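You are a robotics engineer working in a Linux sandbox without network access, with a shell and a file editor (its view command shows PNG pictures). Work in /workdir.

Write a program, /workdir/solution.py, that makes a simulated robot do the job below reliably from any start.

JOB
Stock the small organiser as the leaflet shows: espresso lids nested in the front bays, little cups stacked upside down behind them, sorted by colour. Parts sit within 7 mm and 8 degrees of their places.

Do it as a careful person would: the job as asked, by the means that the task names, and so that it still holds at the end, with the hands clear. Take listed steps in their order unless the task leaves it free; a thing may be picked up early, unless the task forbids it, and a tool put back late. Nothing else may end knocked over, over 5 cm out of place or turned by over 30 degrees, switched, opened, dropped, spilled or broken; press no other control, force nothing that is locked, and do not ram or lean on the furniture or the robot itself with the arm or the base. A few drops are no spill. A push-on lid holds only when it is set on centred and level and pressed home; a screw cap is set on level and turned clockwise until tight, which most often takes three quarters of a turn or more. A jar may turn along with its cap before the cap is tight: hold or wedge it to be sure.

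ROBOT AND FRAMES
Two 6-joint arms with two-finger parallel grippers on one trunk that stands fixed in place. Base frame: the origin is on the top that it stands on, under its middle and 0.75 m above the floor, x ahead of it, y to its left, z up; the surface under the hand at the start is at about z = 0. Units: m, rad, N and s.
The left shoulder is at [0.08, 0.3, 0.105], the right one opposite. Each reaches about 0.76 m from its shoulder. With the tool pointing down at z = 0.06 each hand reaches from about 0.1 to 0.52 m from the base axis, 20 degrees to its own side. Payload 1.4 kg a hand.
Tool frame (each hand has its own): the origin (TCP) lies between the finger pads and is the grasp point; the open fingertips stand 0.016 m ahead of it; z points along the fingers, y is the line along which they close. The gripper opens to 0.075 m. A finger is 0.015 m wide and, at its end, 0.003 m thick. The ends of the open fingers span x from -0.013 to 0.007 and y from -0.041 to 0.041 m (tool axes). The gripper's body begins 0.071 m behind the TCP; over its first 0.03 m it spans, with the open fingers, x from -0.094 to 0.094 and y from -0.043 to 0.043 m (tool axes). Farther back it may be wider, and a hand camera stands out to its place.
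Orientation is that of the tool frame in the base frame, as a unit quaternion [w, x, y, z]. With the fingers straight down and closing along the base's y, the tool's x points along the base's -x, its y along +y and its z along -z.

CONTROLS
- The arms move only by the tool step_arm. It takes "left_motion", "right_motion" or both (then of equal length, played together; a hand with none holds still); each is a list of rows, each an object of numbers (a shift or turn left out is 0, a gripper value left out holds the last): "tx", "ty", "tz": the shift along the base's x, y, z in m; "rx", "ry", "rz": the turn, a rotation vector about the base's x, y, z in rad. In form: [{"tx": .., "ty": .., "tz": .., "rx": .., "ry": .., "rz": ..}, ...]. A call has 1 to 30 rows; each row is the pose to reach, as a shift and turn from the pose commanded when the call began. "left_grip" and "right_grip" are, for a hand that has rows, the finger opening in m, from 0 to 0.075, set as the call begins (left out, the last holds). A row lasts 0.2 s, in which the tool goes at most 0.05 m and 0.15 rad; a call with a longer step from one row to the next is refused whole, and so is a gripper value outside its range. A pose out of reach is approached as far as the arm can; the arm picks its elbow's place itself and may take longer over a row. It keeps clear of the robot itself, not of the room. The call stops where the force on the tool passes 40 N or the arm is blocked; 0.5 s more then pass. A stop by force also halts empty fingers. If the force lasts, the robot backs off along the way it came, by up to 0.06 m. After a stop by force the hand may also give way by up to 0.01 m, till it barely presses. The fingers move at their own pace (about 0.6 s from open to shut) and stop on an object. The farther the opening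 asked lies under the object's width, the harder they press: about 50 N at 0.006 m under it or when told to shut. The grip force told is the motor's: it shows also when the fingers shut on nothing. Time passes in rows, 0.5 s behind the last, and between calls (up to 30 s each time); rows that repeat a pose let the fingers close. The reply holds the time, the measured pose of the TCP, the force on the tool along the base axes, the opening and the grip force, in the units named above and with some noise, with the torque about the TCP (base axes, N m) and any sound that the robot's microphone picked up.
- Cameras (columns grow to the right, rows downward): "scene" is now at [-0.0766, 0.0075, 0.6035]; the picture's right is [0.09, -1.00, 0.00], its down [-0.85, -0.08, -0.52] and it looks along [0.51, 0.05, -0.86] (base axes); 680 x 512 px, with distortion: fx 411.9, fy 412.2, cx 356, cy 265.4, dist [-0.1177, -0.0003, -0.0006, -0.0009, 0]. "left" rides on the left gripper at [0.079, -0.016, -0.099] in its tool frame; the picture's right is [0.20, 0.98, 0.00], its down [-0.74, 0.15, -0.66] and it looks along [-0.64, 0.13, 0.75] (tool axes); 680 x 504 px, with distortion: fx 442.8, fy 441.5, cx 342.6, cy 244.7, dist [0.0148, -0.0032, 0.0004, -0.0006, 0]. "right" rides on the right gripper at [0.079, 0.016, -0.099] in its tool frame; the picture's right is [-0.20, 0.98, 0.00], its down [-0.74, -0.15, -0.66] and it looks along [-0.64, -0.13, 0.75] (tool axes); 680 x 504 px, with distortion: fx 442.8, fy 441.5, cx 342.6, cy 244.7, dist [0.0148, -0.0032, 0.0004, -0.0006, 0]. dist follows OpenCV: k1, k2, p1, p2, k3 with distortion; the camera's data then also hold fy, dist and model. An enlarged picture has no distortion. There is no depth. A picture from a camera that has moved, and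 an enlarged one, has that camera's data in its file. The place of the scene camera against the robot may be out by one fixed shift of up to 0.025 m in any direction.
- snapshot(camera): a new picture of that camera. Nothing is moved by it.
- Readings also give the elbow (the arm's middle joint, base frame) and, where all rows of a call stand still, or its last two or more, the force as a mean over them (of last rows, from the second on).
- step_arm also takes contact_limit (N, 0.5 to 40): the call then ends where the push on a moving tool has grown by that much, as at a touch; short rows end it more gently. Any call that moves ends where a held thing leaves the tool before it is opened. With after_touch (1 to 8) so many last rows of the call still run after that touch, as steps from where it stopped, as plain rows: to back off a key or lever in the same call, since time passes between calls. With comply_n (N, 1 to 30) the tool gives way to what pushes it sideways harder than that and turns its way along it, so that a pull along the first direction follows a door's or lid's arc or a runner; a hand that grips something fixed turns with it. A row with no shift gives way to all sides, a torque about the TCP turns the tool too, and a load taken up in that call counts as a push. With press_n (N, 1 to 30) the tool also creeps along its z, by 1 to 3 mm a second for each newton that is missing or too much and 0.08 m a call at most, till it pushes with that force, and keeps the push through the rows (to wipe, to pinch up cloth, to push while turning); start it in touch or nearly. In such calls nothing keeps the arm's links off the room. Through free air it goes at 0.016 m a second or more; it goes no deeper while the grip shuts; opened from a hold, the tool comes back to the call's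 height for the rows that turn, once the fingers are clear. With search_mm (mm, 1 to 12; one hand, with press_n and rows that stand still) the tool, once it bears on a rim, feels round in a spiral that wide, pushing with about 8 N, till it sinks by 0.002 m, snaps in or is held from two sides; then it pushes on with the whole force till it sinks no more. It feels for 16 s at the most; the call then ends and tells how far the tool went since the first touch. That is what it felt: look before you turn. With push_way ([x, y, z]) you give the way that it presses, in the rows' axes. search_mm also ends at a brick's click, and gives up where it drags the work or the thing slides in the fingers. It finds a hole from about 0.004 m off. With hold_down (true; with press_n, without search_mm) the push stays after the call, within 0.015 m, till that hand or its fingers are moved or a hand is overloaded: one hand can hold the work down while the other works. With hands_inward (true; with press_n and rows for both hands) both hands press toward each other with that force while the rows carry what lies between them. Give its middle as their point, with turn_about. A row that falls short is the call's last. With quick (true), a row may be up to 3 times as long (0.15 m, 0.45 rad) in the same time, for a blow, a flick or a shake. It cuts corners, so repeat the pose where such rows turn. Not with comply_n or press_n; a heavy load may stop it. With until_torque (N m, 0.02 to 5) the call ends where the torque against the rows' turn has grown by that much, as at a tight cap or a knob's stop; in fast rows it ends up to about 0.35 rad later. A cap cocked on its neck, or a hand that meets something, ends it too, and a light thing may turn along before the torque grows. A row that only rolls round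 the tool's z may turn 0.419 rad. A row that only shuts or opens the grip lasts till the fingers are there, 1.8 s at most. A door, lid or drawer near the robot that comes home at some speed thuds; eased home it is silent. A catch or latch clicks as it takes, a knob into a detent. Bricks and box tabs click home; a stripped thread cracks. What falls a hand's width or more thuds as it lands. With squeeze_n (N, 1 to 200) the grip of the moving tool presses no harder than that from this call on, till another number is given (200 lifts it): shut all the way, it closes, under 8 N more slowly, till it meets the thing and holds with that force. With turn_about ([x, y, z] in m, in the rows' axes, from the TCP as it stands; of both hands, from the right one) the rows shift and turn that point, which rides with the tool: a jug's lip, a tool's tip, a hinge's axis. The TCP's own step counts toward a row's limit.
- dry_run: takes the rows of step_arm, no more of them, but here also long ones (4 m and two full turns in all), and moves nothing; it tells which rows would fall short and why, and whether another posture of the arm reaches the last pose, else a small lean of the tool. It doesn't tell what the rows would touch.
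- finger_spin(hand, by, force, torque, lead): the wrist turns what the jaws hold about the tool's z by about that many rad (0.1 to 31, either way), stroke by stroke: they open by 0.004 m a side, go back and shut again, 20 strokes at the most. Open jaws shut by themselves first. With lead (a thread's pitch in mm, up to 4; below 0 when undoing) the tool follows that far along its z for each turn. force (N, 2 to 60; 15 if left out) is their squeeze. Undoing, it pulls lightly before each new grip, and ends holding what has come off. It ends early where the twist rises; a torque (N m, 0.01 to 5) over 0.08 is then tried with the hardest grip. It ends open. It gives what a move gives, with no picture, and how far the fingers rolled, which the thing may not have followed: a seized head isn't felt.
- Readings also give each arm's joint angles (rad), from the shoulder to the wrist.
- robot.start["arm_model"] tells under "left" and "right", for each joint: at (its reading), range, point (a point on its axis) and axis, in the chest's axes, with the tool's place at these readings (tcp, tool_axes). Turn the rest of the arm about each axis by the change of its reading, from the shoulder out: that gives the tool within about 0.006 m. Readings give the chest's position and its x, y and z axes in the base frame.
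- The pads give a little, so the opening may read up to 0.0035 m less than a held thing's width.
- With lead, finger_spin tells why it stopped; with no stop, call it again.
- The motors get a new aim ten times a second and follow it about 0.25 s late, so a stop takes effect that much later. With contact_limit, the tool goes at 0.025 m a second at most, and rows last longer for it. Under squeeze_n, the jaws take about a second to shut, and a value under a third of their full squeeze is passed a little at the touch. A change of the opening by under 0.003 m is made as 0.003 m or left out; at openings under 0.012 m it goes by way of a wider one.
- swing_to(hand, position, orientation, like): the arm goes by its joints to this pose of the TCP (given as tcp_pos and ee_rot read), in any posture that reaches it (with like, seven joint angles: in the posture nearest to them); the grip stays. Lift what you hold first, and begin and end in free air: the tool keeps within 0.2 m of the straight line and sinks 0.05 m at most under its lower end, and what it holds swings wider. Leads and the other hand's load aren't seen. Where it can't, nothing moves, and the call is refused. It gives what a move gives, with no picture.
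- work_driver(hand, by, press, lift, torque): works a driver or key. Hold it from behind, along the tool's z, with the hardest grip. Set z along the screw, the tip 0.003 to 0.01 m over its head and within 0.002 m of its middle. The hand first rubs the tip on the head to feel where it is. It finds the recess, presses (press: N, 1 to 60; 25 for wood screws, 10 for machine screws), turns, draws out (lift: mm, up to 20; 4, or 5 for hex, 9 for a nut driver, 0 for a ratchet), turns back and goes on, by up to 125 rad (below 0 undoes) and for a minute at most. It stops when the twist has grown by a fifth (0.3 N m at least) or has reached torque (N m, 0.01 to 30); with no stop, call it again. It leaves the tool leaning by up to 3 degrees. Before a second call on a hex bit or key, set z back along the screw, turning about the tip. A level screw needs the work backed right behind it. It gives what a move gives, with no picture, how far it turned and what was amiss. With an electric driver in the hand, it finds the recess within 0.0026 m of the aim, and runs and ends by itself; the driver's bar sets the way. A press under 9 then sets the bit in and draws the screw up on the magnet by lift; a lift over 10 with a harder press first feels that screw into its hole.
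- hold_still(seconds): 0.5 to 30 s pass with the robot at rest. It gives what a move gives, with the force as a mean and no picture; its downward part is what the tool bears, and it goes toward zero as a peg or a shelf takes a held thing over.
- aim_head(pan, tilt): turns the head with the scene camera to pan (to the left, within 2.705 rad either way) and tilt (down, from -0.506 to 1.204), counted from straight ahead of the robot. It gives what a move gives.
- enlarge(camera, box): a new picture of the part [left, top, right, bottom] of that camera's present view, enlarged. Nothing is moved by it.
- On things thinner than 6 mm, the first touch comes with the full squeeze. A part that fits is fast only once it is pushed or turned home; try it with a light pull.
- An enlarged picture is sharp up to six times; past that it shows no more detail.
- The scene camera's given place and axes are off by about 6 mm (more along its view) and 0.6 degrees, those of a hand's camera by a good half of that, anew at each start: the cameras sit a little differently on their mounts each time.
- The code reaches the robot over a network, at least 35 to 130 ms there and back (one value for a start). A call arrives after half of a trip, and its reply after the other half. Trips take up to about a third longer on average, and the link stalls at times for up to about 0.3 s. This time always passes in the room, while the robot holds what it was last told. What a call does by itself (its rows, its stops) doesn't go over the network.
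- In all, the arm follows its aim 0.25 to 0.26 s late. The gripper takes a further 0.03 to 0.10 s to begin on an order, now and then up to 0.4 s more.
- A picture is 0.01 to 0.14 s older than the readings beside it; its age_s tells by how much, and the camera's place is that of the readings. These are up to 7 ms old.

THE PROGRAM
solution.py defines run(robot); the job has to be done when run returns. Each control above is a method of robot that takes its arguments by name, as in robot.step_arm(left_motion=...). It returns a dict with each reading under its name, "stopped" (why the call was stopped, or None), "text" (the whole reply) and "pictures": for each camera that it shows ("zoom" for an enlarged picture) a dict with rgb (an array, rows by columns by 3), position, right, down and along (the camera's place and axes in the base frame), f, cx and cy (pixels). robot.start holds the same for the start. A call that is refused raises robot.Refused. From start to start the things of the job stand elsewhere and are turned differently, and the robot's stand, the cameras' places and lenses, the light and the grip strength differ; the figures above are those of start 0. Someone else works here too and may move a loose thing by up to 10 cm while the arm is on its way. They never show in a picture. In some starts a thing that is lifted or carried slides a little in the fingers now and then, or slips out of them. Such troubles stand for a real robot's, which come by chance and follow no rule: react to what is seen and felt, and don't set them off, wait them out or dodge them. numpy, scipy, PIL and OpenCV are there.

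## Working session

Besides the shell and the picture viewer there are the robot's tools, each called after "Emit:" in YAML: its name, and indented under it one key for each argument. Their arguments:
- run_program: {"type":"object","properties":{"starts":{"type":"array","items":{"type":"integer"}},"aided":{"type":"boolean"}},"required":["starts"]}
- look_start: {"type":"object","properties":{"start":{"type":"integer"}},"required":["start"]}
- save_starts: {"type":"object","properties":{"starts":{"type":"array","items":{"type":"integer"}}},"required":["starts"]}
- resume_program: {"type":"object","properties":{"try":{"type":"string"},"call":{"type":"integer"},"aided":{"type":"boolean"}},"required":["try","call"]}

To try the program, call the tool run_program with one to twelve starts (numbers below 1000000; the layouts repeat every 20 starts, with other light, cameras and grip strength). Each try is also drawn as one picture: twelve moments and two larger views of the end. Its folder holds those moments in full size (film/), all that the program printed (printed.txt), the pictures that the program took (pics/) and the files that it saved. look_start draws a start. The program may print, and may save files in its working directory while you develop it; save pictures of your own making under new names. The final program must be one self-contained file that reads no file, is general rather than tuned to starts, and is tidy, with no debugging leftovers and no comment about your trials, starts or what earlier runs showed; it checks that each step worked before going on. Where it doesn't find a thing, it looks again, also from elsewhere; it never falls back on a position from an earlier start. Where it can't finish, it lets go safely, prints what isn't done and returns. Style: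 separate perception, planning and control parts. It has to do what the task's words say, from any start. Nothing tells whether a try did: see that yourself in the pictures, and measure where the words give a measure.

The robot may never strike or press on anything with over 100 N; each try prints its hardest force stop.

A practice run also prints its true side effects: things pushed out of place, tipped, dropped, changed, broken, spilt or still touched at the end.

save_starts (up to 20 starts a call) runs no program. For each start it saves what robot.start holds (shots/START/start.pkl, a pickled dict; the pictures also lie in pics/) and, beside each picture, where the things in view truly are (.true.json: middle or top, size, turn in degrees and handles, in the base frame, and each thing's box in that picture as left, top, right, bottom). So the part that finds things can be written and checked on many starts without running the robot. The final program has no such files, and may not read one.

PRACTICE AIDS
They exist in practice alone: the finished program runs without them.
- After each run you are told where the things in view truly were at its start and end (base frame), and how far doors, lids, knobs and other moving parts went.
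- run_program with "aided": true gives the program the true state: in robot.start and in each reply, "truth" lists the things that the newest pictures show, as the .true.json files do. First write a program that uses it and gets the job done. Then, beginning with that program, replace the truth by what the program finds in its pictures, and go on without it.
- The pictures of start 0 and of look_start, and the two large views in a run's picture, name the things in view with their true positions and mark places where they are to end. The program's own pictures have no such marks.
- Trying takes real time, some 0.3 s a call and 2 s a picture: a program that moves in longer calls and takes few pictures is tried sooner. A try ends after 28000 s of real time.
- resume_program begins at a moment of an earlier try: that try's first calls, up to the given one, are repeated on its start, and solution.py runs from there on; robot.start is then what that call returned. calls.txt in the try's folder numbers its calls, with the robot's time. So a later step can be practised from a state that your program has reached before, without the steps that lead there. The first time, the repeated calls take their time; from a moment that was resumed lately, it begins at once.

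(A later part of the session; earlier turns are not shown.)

```bash
cd /workdir; cat src/e_survey.py
```

```text
# =============================================================================
# Perception: the whole table in the scene camera
# =============================================================================

GRID_PITCH = 4 * MM
GRID_ORIGIN = np.array([-0.1, -0.64])
GRID = GRID_ORIGIN + GRID_PITCH * np.stack(np.meshgrid(np.arange(210), np.arange(320), indexing="ij"), -1)
TALLEST = 0.15


@dataclass(eq=False)
class Part:
    shape: RoundShape
    colour: str
    pose: np.ndarray    # its yaw is that of the part's mark

    @property
    def place(self):
        return self.pose[:3, 3]

    def deviation(self, pose):
        """How far it lies from this pose, in shares of what the job allows."""
        relative = inverse(pose) @ self.pose
        angle = max(abs(wrap(yaw_of(relative), self.shape.period)), angle_between(relative[:3, 2], UP))
        return max(np.linalg.norm(relative[:3, 3]) / ALLOWED_SHIFT, angle / ALLOWED_TURN)

    def __str__(self):
        return f"{self.colour} {self.shape.name} at ({self.place[0]:.3f}, {self.place[1]:.3f})"


def flat_shifts(xs, ys, z=0.0):
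    return np.stack(np.meshgrid(xs, ys, [z], indexing="ij"), -1).reshape(-1, 3)


def on_table(view, point):
    """Where the line of sight through the point meets the table."""
    return view.eye + (point - view.eye) * view.eye[2] / (view.eye[2] - point[2])


def find_organiser(view):
    """The organiser anywhere before the robot, in a picture of the whole table."""
    starts = []
    for x, y, yaw in itertools.product((0.27, 0.41), (-0.2, 0.0, 0.2), np.arange(-30, 31, 5) * DEG):
        shifts = flat_shifts(np.arange(-0.07, 0.07, 0.005), np.arange(-0.1, 0.1, 0.005))
        scores = score_shifts(view, ORGANISER, upright((x, y, 0), yaw), shifts, 2.5)
        starts.append((scores.max(), upright((x, y, 0) + shifts[scores.argmax()], yaw)))
    starts.sort(key=lambda start: -start[0])
    spread = belief(0.02, 0.7 * DEG, yaw=5 * DEG)
    return max((fit_outline(view, ORGANISER, pose, spread) for _, pose in starts[:6]), key=lambda fit: fit.merit)


def find_fixture(view, shape, known):
    """The pose of a large thing that stands square to the table, or None. It is first looked for where it was."""
    spread = belief(0.01, 0.3 * DEG, yaw=3 * DEG, height=1 * MM)
    if known is not None:
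        fit = fit_outline(view, shape, known, spread)
        if fit.merit > 0.5:
            return fit.pose
    shifts, fits = flat_shifts(np.arange(0.3, 0.68, 0.004), np.arange(-0.3, 0.3, 0.004)), []
    for pose in (make_pose((0, y, 0)) for y in (-0.3, 0.3)):
        best = shifts[score_shifts(view, shape, pose, shifts, 2.5).argmax()]
        fits.append(fit_outline(view, shape, shifted(pose, best), spread))
    fit = max(fits, key=lambda fit: fit.merit)
    return fit.pose if fit.merit > 0.45 else known


def round_things(view):
    """Whatever looks like a lid or a cup standing on the table, the likeliest first: (shape, fit)."""
    tile, steps = 0.08, np.arange(-0.04, 0.04, 0.0025)
    xs, ys = 0.08 + tile * np.arange(8), -0.48 + tile * np.arange(13)
    shifts, spread, found = flat_shifts(steps, steps), belief(0.005, 0.3 * DEG, height=0.002), []
    for shape in (LID, CUP):
        scores = np.block([[score_shifts(view, shape, make_pose((x, y, 0)), shifts, 1, 50).reshape(len(steps), -1)
                            for y in ys] for x in xs])
        peaks = np.argwhere((scores >= ndimage.maximum_filter(scores, 9)) & (scores > 0.15))
        for i, j in sorted(peaks, key=lambda peak: -scores[tuple(peak)])[:30]:
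            pose = make_pose((xs[0] + steps[0] + 0.0025 * i, ys[0] + steps[0] + 0.0025 * j, 0))
            fit = fit_outline(view, shape, pose, spread, widths=(1.5, 1.0, 0.8))
            if fit.seen > 0.5 and fit.merit > 0.36:
                found.append((shape, fit))
    return sorted(found, key=lambda item: -item[1].merit)


def measure_in_bay(view, part, anyhow=False):
    """The part as the view shows it near its pose, or None. With anyhow it may lie anywhere in the bay, and aslant."""
    shape = part.shape
    if anyhow:
        slants = np.vstack([np.zeros(3), ring(20 * DEG, 0, np.arange(4) * np.pi / 2)])
        fit = search_outline(view, CrownShape(shape), part.pose, belief(15 * MM, 8 * DEG, height=3 * MM), 25 * MM,
                             turns=slants, tries=8)
    else:
        tilt = 2 * DEG if shape is LID else 1 * DEG
        fit = search_outline(view, CrownShape(shape), part.pose, belief(4 * MM, tilt, height=1 * MM), 10 * MM)
    angle = mark_turn(view, shape, fit.pose, part.colour) if fit.support > 0.48 else None
    log('bay', fit=fit, err=difference(fit.pose, part.pose), mark=angle, part=str(part), anyhow=anyhow)  #DEV
    if fit.support <= 0.48 or anyhow and angle is None:
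        return None
    pose = spun(fit.pose, angle or 0.0)
    if angle_between(pose[:3, 2], UP) < 7 * DEG:
        pose = upright(apply(pose, shape.height * UP) - shape.height * UP, yaw_of(pose))
    return Part(shape, part.colour, pose)


def clutter_heights(view, organiser, known):
    """How high something unknown may stand on each grid cell, where the view shows no table, mat or known hull."""
    level = np.log(cv2.GaussianBlur(view.rgb, (0, 0), 1.5) + 6)
    sample = view.project(apply(organiser, flat_shifts(np.linspace(-0.18, -0.11, 8), np.linspace(-0.1, 0.1, 12))))
    relative = level - np.median(view.read(sample[None], level)[0], 0)
    slope = np.hypot(*np.gradient(level.mean(2)))
    table = (relative.mean(2) > -1.0) & (relative[..., 0] - relative[..., 2] < 0.3) & (slope < 0.035)
    mat = (relative[..., 0] - relative[..., 1] > 0.3) & (relative[..., 0] > -1.8)
    labels, count = ndimage.label(ndimage.binary_opening(table, np.ones((3, 3))))
    large = np.flatnonzero(np.bincount(labels.ravel(), minlength=count + 1) > 2500)
    bare = np.isin(labels, large[large > 0]) | ndimage.binary_opening(mat, np.ones((3, 3)))
    for hull in known:
        bare |= view.silhouette(hull, 5)
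    taken = ndimage.binary_opening(~bare, np.ones((8, 8))).astype(np.float32)
    heights, standing = np.zeros(GRID.shape[:2]), np.ones(GRID.shape[:2], bool)
    for z in np.arange(0, TALLEST + 0.001, 0.01):
        standing &= view.read(view.project(np.dstack([GRID, np.full(GRID.shape[:2], z)])), taken) > 0.5
        heights[standing] = z
    return heights


class Table:
    """What is known of the things on the table."""

    def __init__(self):
        self.organiser = None
        self.fixtures = {BOARD: None, BIG_ORGANISER: None}
        self.loose = []      # parts that are not known to be in their places, be they in a bay
        self.carried = []
        self.stocked = {bay: [] for bay in LEAFLET}
        self.clutter = None

    def lacking(self, bay):
        return bay.count - len(self.stocked[bay])

    def lost(self):
        """The bays for which too few parts are known."""
        return [bay for bay in LEAFLET if len(bay.own(self.loose + self.carried)) < self.lacking(bay)]

    def next_seat(self, bay):
        return self.organiser @ bay.seat(len(self.stocked[bay]))

    def bay_at(self, place):
        local = apply(inverse(self.organiser), place) * (1, 1, 0)
        if ORGANISER.distance(local) > 0:
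            return None
        return min(LEAFLET, key=lambda bay: np.linalg.norm((local - bay.floor)[:2]))

    def loose_in(self, bay):
        """The loose parts in this bay; with None, those outside the organiser."""
        return [part for part in self.loose if self.bay_at(part.place) is bay]

    def in_bays(self, but=None):
        return [part for bay in LEAFLET if bay is not but for part in self.stocked[bay] + self.loose_in(bay)]

    def move_organiser(self, pose):
        for part in self.in_bays():
            part.pose = pose @ inverse(self.organiser) @ part.pose
        self.organiser = pose

    def things(self, but_part=None, but_bay=None):
        """The shape and pose of the known things, the organiser aside."""
        fixtures = [(shape, pose) for shape, pose in self.fixtures.items() if pose is not None]
        parts = self.loose_in(None) + self.in_bays(but_bay)
        return fixtures + [(part.shape, part.pose) for part in parts if part is not but_part]

    def hulls(self):
        hulls = [apply(pose, shape.hull()) for shape, pose in [(ORGANISER, self.organiser), *self.things()]]
        big = self.fixtures[BIG_ORGANISER]
        return hulls if big is None else hulls + [apply(big, hull) for hull in BIG_ORGANISER.cup_hulls()]

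    def hulls_before(self, part, eye):
        """The hulls of the things that may hide the part from this eye."""
        probes = np.array([part.place, part.place + 0.01 * (eye - part.place) * (1, 1, 0)]) + 5 * MM * UP
        hulls = []
        for shape, pose in [(ORGANISER, self.organiser), *self.things(part, self.bay_at(part.place))]:
            here, nearer = shape.distance(apply(inverse(pose), probes))
            if 0 < nearer < here:
                hulls.append(apply(pose, shape.hull()))
        return hulls

    def is_free(self, place):
        """Whether a part that isn't known yet could stand here, outside the organiser."""
        outside = np.abs(apply(inverse(self.organiser), place)[:2]) - (ORGANISER.half_depth, ORGANISER.half_width)
        return outside.max() > 0.02 and all(np.linalg.norm(part.place - place) > 0.052 for part in self.loose)


class Surveyor:
    """Keeps the table up to date with the scene camera. The arms must be out of its sight."""
    AIMS = ((0.0, 0.95), (-0.45, 0.95), (0.45, 0.95), (0.0, 1.2))

    def __init__(self, robot, table):
        self.robot, self.table = robot, table
        self.aim = None
        self.lift, self.twist = 0.0, np.eye(3)    # by which the camera's given pose is put right

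    def _view(self, picture):
        view = View(picture)
        view.pose = make_pose(view.eye + self.lift * UP, view.pose[:3, :3] @ self.twist)
        return view

    def wide(self, aim):
        if aim != self.aim:
            self.robot.aim_head(pan=aim[0], tilt=aim[1])
            self.aim = aim
        return self._view(self.robot.snapshot(camera="scene")["pictures"]["scene"])

    def enlarged(self, wide, points):
        """A new, enlarged picture of where these points lie in the wide view."""
        pixels, whole = wide.project(points), np.array([wide.width, wide.height])
        size = whole * np.clip(((np.ptp(pixels, axis=0) + 24) / whole).max(), 1 / 5, 1)
        corner = np.clip((pixels.min(0) + pixels.max(0) - size) / 2, 0, whole - size)
        box = [int(value) for value in (*corner, *(corner + size))]
        return self._view(self.robot.enlarge(camera="scene", box=box)["pictures"]["zoom"])

    def survey(self):
        """Returns whether the organiser was found."""
        for aim in self.AIMS:
            wide = self.wide(aim)
            if self._track_organiser(wide):
                break
        else:
            return False
        if aim != self.AIMS[0]:
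            wide = self.wide(self.AIMS[0])
        self._look_over(wide)
        return True

    def _look_over(self, wide):
        table, close = self.table, self._close_up(wide)
        table.fixtures = {shape: find_fixture(wide, shape, pose) for shape, pose in table.fixtures.items()}
        inside = [measure_in_bay(close, part) for bay in LEAFLET for part in table.loose_in(bay)]
        table.loose = [part for part in table.loose_in(None) if self._still_there(wide, part)] + list(filter(None, inside))
        self._discover(self._cover(wide))
        for aim in self.AIMS[1:]:
            if table.lost():
                self._discover(self._cover(self.wide(aim)))
        for bay in LEAFLET:
            if not table.loose_in(bay):
                self._check_stack(close, bay)
        table.clutter = clutter_heights(wide, table.organiser, table.hulls())

    def _cover(self, view):
        view.cover(apply(self.table.organiser, ORGANISER.hull()), 2)
        for part in self.table.in_bays():
            view.cover(apply(part.pose, part.shape.hull()), 3)
        return view

    def _track_organiser(self, wide):
        known = self.table.organiser
        if known is not None:
            fit = fit_outline(wide, ORGANISER, known, belief(4 * MM, 0.05 * DEG, yaw=2 * DEG, height=0.2 * MM))
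            step = difference(fit.pose, known)
            if fit.merit > 0.4 and np.linalg.norm(step[:3]) < 2 * MM and abs(step[5]) < 1 * DEG:
                return True
        fit = find_organiser(wide)
        if fit.merit < 0.35:
            return False
        close = self.enlarged(wide, apply(fit.pose, ORGANISER.hull()))
        tilt = 0.7 * DEG if known is None else 0.1 * DEG
        fit = search_outline(close, ORGANISER, upright(fit.pose[:3, 3], yaw_of(fit.pose)),
                             belief(0.015, tilt, yaw=2 * DEG), 6 * MM, 8 * MM)
        if fit.merit < 0.4:
            return False
        if known is None:
            level = upright((0, 0, 0), yaw_of(fit.pose))[:3, :3] @ fit.pose[:3, :3].T
            place = close.eye + level @ (fit.pose[:3, 3] - close.eye)
            self.lift, self.twist = -place[2], close.pose[:3, :3].T @ level @ close.pose[:3, :3]
            wide.pose = make_pose(wide.eye + self.lift * UP, wide.pose[:3, :3] @ self.twist)
            self.table.organiser = upright(place * (1, 1, 0), yaw_of(fit.pose))
        else:
            self.table.move_organiser(upright(on_table(close, fit.pose[:3, 3]), yaw_of(fit.pose)))
        return True

    def _close_up(self, wide):
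        """An enlarged view of the bays, with its pose set so that it shows the organiser where the table has it."""
        organiser = self.table.organiser
        box = np.vstack([ORGANISER.hull(), *(apply(bay.seat(bay.count - 1), bay.shape.hull()) for bay in LEAFLET)])
        close = self.enlarged(wide, apply(organiser, box))
        fit = search_outline(close, ORGANISER, organiser, belief(3 * MM, 0.05 * DEG, 1.5 * DEG, 0.2 * MM), 4 * MM)
        log('insp', fit=fit, err=difference(fit.pose, organiser))  #DEV
        close.pose = organiser @ inverse(fit.pose) @ close.pose
        return close

    def _check_stack(self, close, bay):
        """If the stack's top is not as it was, a lost part has fallen on it, or else it counts as loose again."""
        table, stack = self.table, self.table.stocked[bay]
        top = measure_in_bay(close, stack[-1]) if stack else None
        if top: log('top', bay=str(bay), dev=round(top.deviation(stack[-1].pose), 2))  #DEV
        if top and np.linalg.norm(top.place - stack[-1].place) < 1.2 * MM and top.deviation(stack[-1].pose) < 0.5:
            return
        for kind in table.lost():
            if kind.shape is bay.shape or not stack:
                fallen = measure_in_bay(close, Part(kind.shape, kind.colour, table.next_seat(bay)), anyhow=True)
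                if fallen:
                    table.loose.append(fallen)
                    return
        if stack:
            stack.pop()
            table.loose += [top] if top else []

    def _still_there(self, wide, part):
        fit = fit_outline(wide, part.shape, part.pose, belief(3 * MM, 0.3 * DEG, height=1 * MM), widths=(1.5, 1.0, 0.8))
        return fit.merit > 0.36 and np.linalg.norm(fit.pose[:3, 3] - part.place) < 4 * MM

    def _discover(self, wide):
        """Adds the parts that the wide view hints at and an enlarged one bears out."""
        hints = [(shape, fit.pose) for shape, fit in round_things(wide)] if self.table.lost() else []
        for _ in range(8):
            hints = [hint for hint in hints if self.table.is_free(hint[1][:3, 3])]
            if not hints or not self.table.lost():
                return
            near = [np.linalg.norm(pose[:3, 3] - hints[0][1][:3, 3]) < 0.15 for _, pose in hints]
            group = list(itertools.compress(hints, near))
            hints = list(itertools.compress(hints, np.logical_not(near)))
            close = self.enlarged(wide, np.vstack([apply(pose, shape.hull()) for shape, pose in group]))
            spread = belief(5 * MM, 0.3 * DEG, height=3 * MM)
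            fits = [(shape, search_outline(close, shape, pose, spread, 6 * MM, tries=2)) for shape, pose in group]
            for shape, fit in sorted(fits, key=lambda item: -item[1].merit):
                self._admit(close, shape, fit)

    def _admit(self, view, shape, fit):
        place, colour = on_table(view, fit.pose[:3, 3]), colour_of(view, shape, fit.pose)
        if fit.merit > 0.42 and colour and self.table.is_free(place):
            angle = mark_turn(view, shape, fit.pose, colour)
            if angle is not None or fit.merit > 0.6:
                yaw = yaw_of(fit.pose) + (angle or 0.0)
                self.table.loose.append(Part(shape, colour, upright(place, yaw)))
```

```bash
cd /workdir; cat src/f_arm_model.py src/g_planner.py
```

```text
# =============================================================================
# Planning: the arm's kinematics, and how far its readings are out
# =============================================================================

def tool_pose(position, yaw, lean):
    """Fingers down and closing level, their tips leaning by lean toward the heading yaw."""
    return make_pose(position, turn(yaw * UP) @ turn((0, -lean, 0)) @ np.diag([-1.0, 1.0, -1.0]))


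def all_moved(poses, steps):
    result = poses.copy()
    result[:, :3, 3] += steps[:, :3]
    result[:, :3, :3] = Rotation.from_rotvec(steps[:, 3:]).as_matrix() @ poses[:, :3, :3]
    return result


def all_shifted(poses, shifts):
    result = poses.copy()
    result[..., :3, 3] += shifts
    return result


def shortfall(value, wanted, unit):
    return (np.maximum(wanted - value, 0) / unit) ** 2


class ArmModel:
    """Tells joints from tool poses, and learns from pictures where the tool truly is for a reading.

    The error is taken to come from offsets and sag of the joints and from a shift of the whole arm against
    the table as the scene camera has it. All methods take stacks of poses or joint angles.
    """
    SPREADS = np.r_[np.array([1.5, 1.5, 2, 3, 3, 3]) * DEG, np.array([3, 3, 15, 15]) * DEG,
                    np.full(3, 15 * MM), np.full(3, 0.6 * DEG)]
    SCATTER = belief(3 * MM, 0.6 * DEG)
    ELBOW = 2    # the joint that reads 0 with the arm stretched out

    def __init__(self, model, chest):
        self.used = np.flatnonzero(np.any(model["axis"], axis=1))
        self.rest, self.limits, axes, points = (np.array(model[key])[self.used]
                                                for key in ("at", "range", "axis", "point"))
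        self.axes, self.points = axes / np.linalg.norm(axes, axis=1, keepdims=True), points + chest
        self.tool = make_pose(np.add(model["tcp"], chest),
                              Rotation.from_matrix(np.transpose(model["tool_axes"])).as_matrix())
        self.foot = self.points[0, :2]
        self.side = np.sign(self.foot[1])
        self.errors, self.spread = np.zeros(len(self.SPREADS)), np.diag(self.SPREADS ** 2)
        # The arm is parked out of the scene camera's sight, and comes to the work by way of its gate.
        self.gate, self.parking = (tool_pose(np.r_[self.foot, 0] + ring(0.19, 0.15, np.array([heading]))[0],
                                             heading, 10 * DEG) for heading in self.side * np.array([-45, 70]) * DEG)

    def forget(self, share=1.0):
        """Trusts what has been learnt less by this share."""
        self.errors *= 1 - share
        self.spread += share * (np.diag(self.SPREADS ** 2) - self.spread)

    @property
    def shift(self):
        """Of the whole arm along the table."""
        return self.errors[10:12]

    def heading(self, position):
        return np.arctan2(position[..., 1] - self.foot[1], position[..., 0] - self.foot[0])

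    def forward(self, joints):
        """Tool poses as they would be read, and their Jacobians."""
        poses, axes, points = np.tile(np.eye(4), (len(joints), 1, 1)), [], []
        for axis, point, angles in zip(self.axes, self.points, (joints - self.rest).T):
            axes.append(poses[:, :3, :3] @ axis)
            points.append(poses[:, :3, :3] @ point + poses[:, :3, 3])
            link = np.tile(np.eye(4), (len(joints), 1, 1))
            link[:, :3, :3] = Rotation.from_rotvec(np.outer(angles, axis)).as_matrix()
            link[:, :3, 3] = point - link[:, :3, :3] @ point
            poses = poses @ link
        poses, axes, points = poses @ self.tool, np.stack(axes, 2), np.stack(points, 2)
        return poses, np.concatenate([np.cross(axes, poses[:, :3, 3:] - points, axis=1), axes], 1)

    def _effects(self, joints):
        """How each of the errors moves the tool."""
        poses, jacobians = self.forward(joints)
        to_weight = apply(poses, (-0.03, 0, -0.1)) - poses[:, :3, 3]
        levers = jacobians[:, 2] + np.cross(jacobians[:, 3:], to_weight[:, :, None], axis=1)[:, 2]
        whole = np.tile(np.eye(6), (len(joints), 1, 1))
        whole[:, :3, 3:] = np.cross(np.eye(3)[None], (poses[:, :3, 3] - self.points[0])[:, :, None], axis=1)
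        return np.concatenate([jacobians, (jacobians * levers[:, None])[:, :, 1:5], whole], 2)

    def true_pose(self, reading, joints):
        return moved(reading, self._effects(joints[None])[0] @ self.errors)

    def doubt(self, joints):
        """The covariance of the true pose."""
        effects = self._effects(joints[None])[0]
        return effects @ self.spread @ effects.T + self.SCATTER

    def learn(self, joints, step, spread):
        """Takes in that the tool lay by step (with covariance spread) from where it was believed to be."""
        effects = self._effects(joints[None])[0]
        gain = self.spread @ effects.T @ np.linalg.inv(self.doubt(joints) + spread)
        self.errors += gain @ step
        self.spread -= gain @ effects @ self.spread

    def solve(self, goals, margin=0.0):
        """For true tool poses: the poses to be read there, the joints, and whether the arm gets there."""
        joints = np.tile(self.rest, (len(goals), 1))
        heading = self.heading(apply(goals, (-0.044, 0, -0.165)))
        roll = wrap(np.arctan2(-goals[:, 0, 1], goals[:, 1, 1]) - heading)
        joints[:, 0], joints[:, 5] = heading * np.sign(self.axes[0, 2]), roll * np.sign(self.axes[5, 2])
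        weights, readings = np.array([1, 1, 1, 0.2, 0.2, 0.2]), goals
        for count in range(13):
            joints = np.clip(joints, self.limits[:, 0] + margin, self.limits[:, 1] - margin)
            if count in (5, 9):
                readings = all_moved(goals, -self._effects(joints) @ self.errors)
            poses, jacobians = self.forward(joints)
            turns = Rotation.from_matrix(readings[:, :3, :3] @ poses[:, :3, :3].transpose(0, 2, 1)).as_rotvec()
            lacking, jacobians = np.c_[readings[:, :3, 3] - poses[:, :3, 3], turns] * weights, jacobians * weights[:, None]
            transposed = jacobians.transpose(0, 2, 1)
            steps = np.linalg.solve(transposed @ jacobians + 1e-4 * np.eye(6), transposed @ lacking[..., None])[..., 0]
            joints = joints + steps / np.maximum(np.abs(steps).max(1, keepdims=True) / 0.5, 1)
        return readings, joints, np.linalg.norm(lacking, axis=1) < 1 * MM

    def crowding(self, readings, points):
        """How much too near these points of the tool come to the arm's own foot, the other arm's and the mast."""
        points = apply(readings, points)
        plan, over_shoulder = points[..., :2], np.maximum(points[..., 2] - 0.14, 0)
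        own = np.hypot(np.linalg.norm(plan - self.foot, axis=2), 0.6 * over_shoulder).min(1)
        other, mast = (np.linalg.norm(plan - post, axis=2).min(1) for post in (self.foot * (1, -1), 0))
        return shortfall(own, 72 * MM, 4 * MM) + shortfall(other, 155 * MM, 10 * MM) + shortfall(mast, 50 * MM, 5 * MM)

    def way(self, start, end, count):
        """True poses from start to end that turn the joints evenly and climb evenly."""
        joints = self.solve(np.array([start, end]))[1]
        joints = np.linspace(joints[0], joints[1], count)
        poses = all_moved(self.forward(joints)[0], self._effects(joints) @ self.errors)
        poses[:, 2, 3] = np.linspace(start[2, 3], end[2, 3], count)
        poses[0], poses[-1] = start, end
        return poses


# =============================================================================
# Planning: room for the gripper, grasps and routes
# =============================================================================

OPEN = 75 * MM
YAWS = np.arange(72) * 5 * DEG
HOVER = 25 * MM
STANDOFF = make_pose((22 * MM, 0, -75 * MM))    # from a grasp to where the hand's camera first looks


@dataclass(frozen=True)
class Handling:
    """How a shape is held. Both shapes give, so the fingers are set to an opening and not to a force."""
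    tip_height: float    # of the fingertips over the part's foot
    axis_at: float       # where the part's axis crosses the fingers, along the tool's z
    width: float         # of the part where it is held
    opened: float        # the opening with which the fingers come to it
    opened_in_bay: float
    closing: tuple       # the openings to which they then go in turn
    drop: float          # how far over its seat on another part it is let go
    leans: dict          # of the tool, in degrees, and what speaks against each


HANDLING = {LID: Handling(0.0, 16 * MM, 64.5 * MM, OPEN, 68.5 * MM, (62 * MM,), 1.5 * MM,
                          {-30: 3.0, -20: 2.5, -10: 2.0, 0: 1.0, 10: 0.5, 17: 0.0, 24: 0.2, 31: 1.2, 38: 2.5}),
            CUP: Handling(36 * MM, 10 * MM, 50.6 * MM, 65 * MM, 62 * MM, (53.5 * MM, 48.3 * MM), 8 * MM,
                          {0: 1.0, 10: 0.4, 17: 0.0, 24: 0.2, 31: 0.8, 38: 1.5, 45: 2.5})}


def grasp_pose(shape, yaw, lean):
    """The tool in the frame of the part that it holds."""
    tool, handling = tool_pose((0, 0, 0), yaw, lean), HANDLING[shape]
    lowest = apply(tool, np.array([(6, 0, 16), (-6, 0, 16)]) * MM)[:, 2].min()
    on_axis = apply(tool, (7.5 * MM * lean if shape is LID else 0.0, 0, handling.axis_at))
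    return shifted(tool, np.r_[-on_axis[:2], handling.tip_height - lowest])


GRASPS = {shape: np.array([[grasp_pose(shape, yaw, lean * DEG) for lean in handling.leans] for yaw in YAWS])
          for shape, handling in HANDLING.items()}


def gripper_points(gap):
    """Points on the wedge-shaped fingers, the gripper's body, the wrist and the camera, in the tool frame."""
    points = []
    for z in (16, 11, 6, 0, -6, -12, -18, -24, -30, -36, -43, -49, -58, -71):
        far, pad = np.interp(z, (-49, -45, -36, 0, 16), (-97, -78, -58, -21, -6)), gap / 2 / MM
        outer = pad + min(2.6 + 0.29 * (16 - z), 24)
        points += itertools.product(np.linspace(far, 7, 2 + int(-far / 22)), (-outer, -pad, pad, outer), (z,))
    points += itertools.product(np.linspace(-94, 7, 6), np.linspace(-43, 43, 5), (-71, -100))
    points += [(x, y, z) for x, z in ((94, -97), (102, -120), (62, -116), (30, -110)) for y in (-34, 0, 34)]
    points += [p for r, z in ((32, -130), (50, -165), (60, -200))
               for p in ring(r, z, np.arange(8) * np.pi / 4) + (-44, 0, 0)]
    return np.array(points) * MM


class Room:
    """Tells how far points are from what stands on the table."""
    LAYER, LAYERS = 0.01, 30
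    POST_RADIUS = 0.045

    def __init__(self, table, posts):
        self.table, self.posts = table, posts
        floor = np.dstack([GRID, np.zeros(GRID.shape[:2])])
        heights = np.where(table.clutter >= TALLEST, self.LAYER * self.LAYERS, table.clutter)
        heights[self._to_organiser(floor) < 25 * MM] = 0
        if table.fixtures[BIG_ORGANISER] is not None:
            heights[BIG_ORGANISER.distance(apply(inverse(table.fixtures[BIG_ORGANISER]), floor)) < 60 * MM] = 0
        for part in table.loose:
            heights[np.linalg.norm(GRID - part.place[:2], axis=2) < part.shape.radius + 8 * MM] = 0
        self.field = np.ones((self.LAYERS, *heights.shape))
        for layer in range(1, self.LAYERS):
            taken = heights >= (layer - 0.5) * self.LAYER
            across = cv2.distanceTransform(np.uint8(~taken), cv2.DIST_L2, 5)
            across -= cv2.distanceTransform(np.uint8(taken), cv2.DIST_L2, 5)
            self.field[layer] = np.minimum(across * GRID_PITCH, np.maximum(self.field[layer - 1], 0) + self.LAYER)
        self.field[0] = self.field[1]

    def _to_organiser(self, points, bay=None):
        """The organiser counts as solid but for the given bay."""
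        local = apply(inverse(self.table.organiser), points)
        if bay is None:
            return ORGANISER.distance(local)
        return np.maximum(ORGANISER.distance(local), (BAY_HALF_SIZE - np.abs(local - bay.floor)[..., :2]).min(-1))

    def to_known(self, points, without=None, bay=None):
        """The least distance of each set of points from known things, but for one part and one bay's stack."""
        distances = [self._to_organiser(points, bay)]
        distances += [np.linalg.norm(points[..., :2] - post, axis=-1) - self.POST_RADIUS for post in self.posts]
        box = points.min((0, 1)), points.max((0, 1))
        for shape, pose in self.table.things(without, bay):
            if shape not in HANDLING or np.linalg.norm(np.clip(pose[:3, 3], *box) - pose[:3, 3]) < 0.1:
                distances.append(shape.distance(apply(inverse(pose), points)))
        return np.min(distances, axis=(0, -1))

    def to_clutter(self, points):
        """The same for unknown things; less than 0 inside them."""
        cells = np.concatenate([points[..., 2:] / self.LAYER, (points[..., :2] - GRID_ORIGIN) / GRID_PITCH], -1)
        return ndimage.map_coordinates(self.field, np.moveaxis(cells, -1, 0), order=1, mode="nearest").min(-1)


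@dataclass
class Site:
    """The pose of a part where it is taken or set down."""
    pose: np.ndarray
    bay: Bay = None
    hover: float = HOVER    # from this far above, the hand goes straight down
    clear: float = HOVER    # this far above, a held part passes over everything near
    middle: np.ndarray = None    # of the organiser

    def opening(self, shape):
        """Of the fingers, as they come to a part here or leave it."""
        return HANDLING[shape].opened if self.bay is None else HANDLING[shape].opened_in_bay

    def look_from(self, tools):
        """For tool poses at the site, those from which the hand's camera looks at it first."""
        if self.bay is None:
            return tools @ STANDOFF
        back = np.cross(UP, tools[..., :3, 1])
        beyond = np.maximum(back @ (self.middle - self.pose[:3, 3]), 0)
        return all_shifted(tools, back * (beyond[..., None] + 30 * MM) + self.clear * UP)


@dataclass
class Move:
    hand: str
    part: Part
    grasp: np.ndarray    # the tool in the part's frame
    target: Site
    cost: float


class Planner:
    """Chooses the next move. A part that no one grasp brings into its bay turned right is set down between two."""
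    REGRASP_COST = 3.0

    def __init__(self, table, models, failures):
        self.table, self.models, self.failures = table, models, failures
        feet = [model.foot + model.shift for model in models.values()]
        self.room = Room(table, [*feet, np.mean(feet, axis=0) - (0.06, 0)])

    def site_at(self, pose):
        bay = self.table.bay_at(pose[:3, 3])
        if bay is None:
            return Site(pose)
        walls = ORGANISER.height if bay.floor[0] > 0 else ORGANISER.cross_height
        tops = [part.place[2] + part.shape.height for part in self.table.stocked[bay]]
        others = [part.place[2] + part.shape.height for part in self.table.in_bays() if part.shape is bay.shape]
        hover = max(max([walls, *tops]) + 7 * MM, pose[2, 3] + HOVER)
        clear = max([hover, *others]) + 15 * MM
        return Site(pose, bay, hover - pose[2, 3], clear - pose[2, 3], self.table.organiser[:3, 3])

    def _costs(self, shape, site, part=None, every=1):
        """What speaks against each grasp at this site: hands x yaws x leans, infinite where it can't be done.

        Where only every so many yaws are worked out, those between count as their worse neighbour.
        """
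        tools = site.pose @ GRASPS[shape][::every].reshape(-1, 4, 4)
        looks = site.look_from(tools)
        points = gripper_points(site.opening(shape))
        low, high = apply(tools, points), apply(looks, points)
        room = self.room.to_known(low, part, site.bay)
        costs = shortfall(room, 12 * MM, 6 * MM if site.bay else 4 * MM) + shortfall(room, 3 * MM, 1.5 * MM)
        costs += shortfall(self.room.to_known(high, part, site.bay), 15 * MM, 6 * MM)
        costs += sum(shortfall(self.room.to_clutter(p), 18 * MM, 8 * MM) for p in (low, high))
        costs[room < -2 * MM] = np.inf
        if site.bay is not None:
            # Leaning far over, or facing the robot, the hand's camera would see too little of the organiser.
            costs += shortfall(-tools[:, 2, 2], np.cos(25 * DEG), 0.03)
            costs[tools[:, :3, 1] @ self.table.organiser[:3, 1] < -0.2] = np.inf
        poses = np.array([tools, looks, all_shifted(tools, site.clear * UP)])
        costs = np.array([costs + self._strain(self.models[hand], poses, points, np.isfinite(costs)) for hand in HANDS])
        for hand, failed in self.failures:
            shift = np.linalg.norm(tools[:, :3, 3] - failed[:3, 3], axis=1)
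            angle = np.linalg.norm(tools[:, :3, :3] - failed[:3, :3], axis=(1, 2)) / np.sqrt(2)
            costs[HANDS.index(hand)] += 4 * np.exp(-(shift / 0.03) ** 2 - (angle / (20 * DEG)) ** 2)
        costs = costs.reshape(len(HANDS), len(YAWS) // every, -1) + list(HANDLING[shape].leans.values())
        costs = np.repeat(costs, every, axis=1)
        return np.maximum(costs, np.roll(costs, 1 - every, axis=1))

    @staticmethod
    def _strain(model, poses, points, wanted):
        """How far the wrist is twisted, and how near the arm comes to the robot and to the ends of its reach.

        poses holds three for each grasp: at the site, where the camera looks first, and clear above the site.
        """
        strain, poses = np.full(len(wanted), np.inf), poses[:, wanted]
        if wanted.any() and np.linalg.norm(poses[0, 0, :2, 3] - model.foot) < 0.7:
            poses[2] = all_shifted(poses[2], ring(12 * MM, 0, model.heading(poses[2, :, :3, 3])))
            readings, joints, reached = model.solve(poses.reshape(-1, 4, 4), margin=0.06)
            spare = np.minimum(joints - model.limits[:, 0], model.limits[:, 1] - joints)
            costs = shortfall(spare, 0.25, 0.2).sum(1) + shortfall(joints[:, model.ELBOW], 0.8, 0.12)
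            costs += 0.3 * ((joints - model.rest)[:, 4:] ** 2).sum(1) + model.crowding(readings, points)
            costs += shortfall(0.42, np.linalg.norm(readings[:, :2, 3] - model.foot, axis=1), 0.08)
            strain[wanted] = np.where(reached, costs, np.inf).reshape(3, -1).max(0)
        return strain

    def _stages(self, shape):
        """Free places on the table, well apart, where a part could be set down: their poses and grasp costs."""
        places = flat_shifts(np.arange(0.13, 0.36, 0.02), np.arange(-0.3, 0.31, 0.02))
        points = places[:, None] + np.vstack([ring(r, 10 * MM, np.arange(12) * np.pi / 6) for r in (0, 33 * MM)])
        room = np.minimum(self.room.to_known(points), self.room.to_clutter(points))
        spots = []
        for index in np.argsort(-np.minimum(room, 50 * MM) + 0.05 * np.abs(places[:, 1])):
            if room[index] > 15 * MM and all(np.linalg.norm(places[index] - spot) > 0.065 for spot in spots):
                spots.append(places[index])
        return [(pose, self._costs(shape, Site(pose), every=3)) for pose in map(make_pose, spots[:7])]

    def next_move(self, bay, held=None):
        """The cheapest move toward one more part in the bay, or None. held is the move whose part is in the hand."""
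        seat, shape, in_the_way = self.table.next_seat(bay), bay.shape, self.table.loose_in(bay)
        if held is None:
            parts = bay.own(in_the_way or self.table.loose)
            picks = {part: self._costs(shape, self.site_at(part.pose), part) for part in parts}
        elif in_the_way or not bay.own([held.part]):
            return self.setting_down(held)
        else:
            picks = {held.part: self._only(held)}
        puts = self._costs(shape, self.site_at(seat))
        turned = np.roll(puts, -round(shape.period / YAWS[1]), axis=1)
        moves = [self._cheapest(part, costs + put, self.site_at(spun(seat, angle)))
                 for part, costs in picks.items() for put, angle in ((puts, 0.0), (turned, shape.period))]
        puts, stages = np.minimum(puts, turned), []
        for part, costs in sorted(picks.items(), key=lambda item: item[1].min()):
            if costs.min() + puts.min() + self.REGRASP_COST < min(move.cost for move in moves):
                stages = stages or self._stages(shape)
                on_the_spot = [(part.pose, costs)] if held is None and not self.table.bay_at(part.place) else []
                moves += [self._by_way_of(part, costs, stage, puts) for stage in stages + on_the_spot]
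        return self._best(moves)

    def setting_down(self, held):
        """The cheapest move that just frees the hand, or None."""
        return self._best(self._by_way_of(held.part, self._only(held), stage) for stage in self._stages(held.part.shape))

    @staticmethod
    def _best(moves):
        return min((move for move in moves if np.isfinite(move.cost)), key=lambda move: move.cost, default=None)

    @staticmethod
    def _only(held):
        """Costs that allow no grasp but the one in use."""
        apart = np.abs(GRASPS[held.part.shape] - held.grasp).sum((2, 3))
        return np.where((np.array(HANDS) == held.hand)[:, None, None] & (apart == apart.min()), 0.0, np.inf)

    @staticmethod
    def _cheapest(part, costs, target):
        hand, yaw, lean = np.unravel_index(np.argmin(costs), costs.shape)
        return Move(HANDS[hand], part, GRASPS[part.shape][yaw, lean], target, costs.min())

    def _by_way_of(self, part, picks, stage, puts=None):
        """The first of two moves, with the part set down on the stage at the turn that suits both best."""
        pose, there = stage
        there = np.array([np.roll(there, -index, axis=1) for index in range(len(YAWS))])
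        onward = np.zeros(len(YAWS)) if puts is None else (there + puts).min((1, 2, 3))
        onward = ndimage.maximum_filter1d(onward, 3, mode="wrap") + self.REGRASP_COST
        best = np.argmin((there + picks).min((1, 2, 3)) + onward)
        return self._cheapest(part, there[best] + picks + onward[best], Site(spun(pose, YAWS[best])))

    def route(self, hand, start, end, points):
        """Tool poses from start to end, as straight and as low as leaves room round these points of the tool."""
        model, routes = self.models[hand], []
        bow = np.outer(np.sin(np.linspace(0, np.pi, 16)), (1, 0, 0))
        for height in np.arange(min(start[2, 3], end[2, 3]), max(start[2, 3], end[2, 3], 0.2) + 0.01, 0.015):
            straight = model.way(self._raised(model, start, height), self._raised(model, end, height), len(bow))
            straight[:, :3, 3] = np.linspace(straight[0, :3, 3], straight[-1, :3, 3], len(bow))
            for bulge in (0.0, 0.04, 0.08):
                way = all_shifted(straight, bulge * bow)
                swept, crowding = apply(way, points), model.crowding(model.solve(way)[0], points).sum()
                cost = shortfall(self.room.to_known(swept), 20 * MM, 8 * MM).sum() + crowding
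                cost += shortfall(self.room.to_clutter(swept), 20 * MM, 20 * MM).sum() + (height + bulge) / 0.03
                routes.append((cost, [*way, end]))
                if crowding == 0:
                    break
        return min(routes, key=lambda route: route[0])[1]

    @staticmethod
    def _raised(model, pose, height):
        """The pose lifted to this height, and drawn back toward the arm's gate as far as the arm needs for that."""
        if height <= pose[2, 3]:
            return pose
        back = np.outer(np.linspace(0, 0.3, 7), (model.gate[:3, 3] - pose[:3, 3]) * (1, 1, 0))
        poses = all_shifted(np.tile(pose, (len(back), 1, 1)), back + (height - pose[2, 3]) * UP)
        reached = model.solve(poses, margin=0.03)[2]
        return poses[np.argmax(reached)] if reached.any() else pose
```

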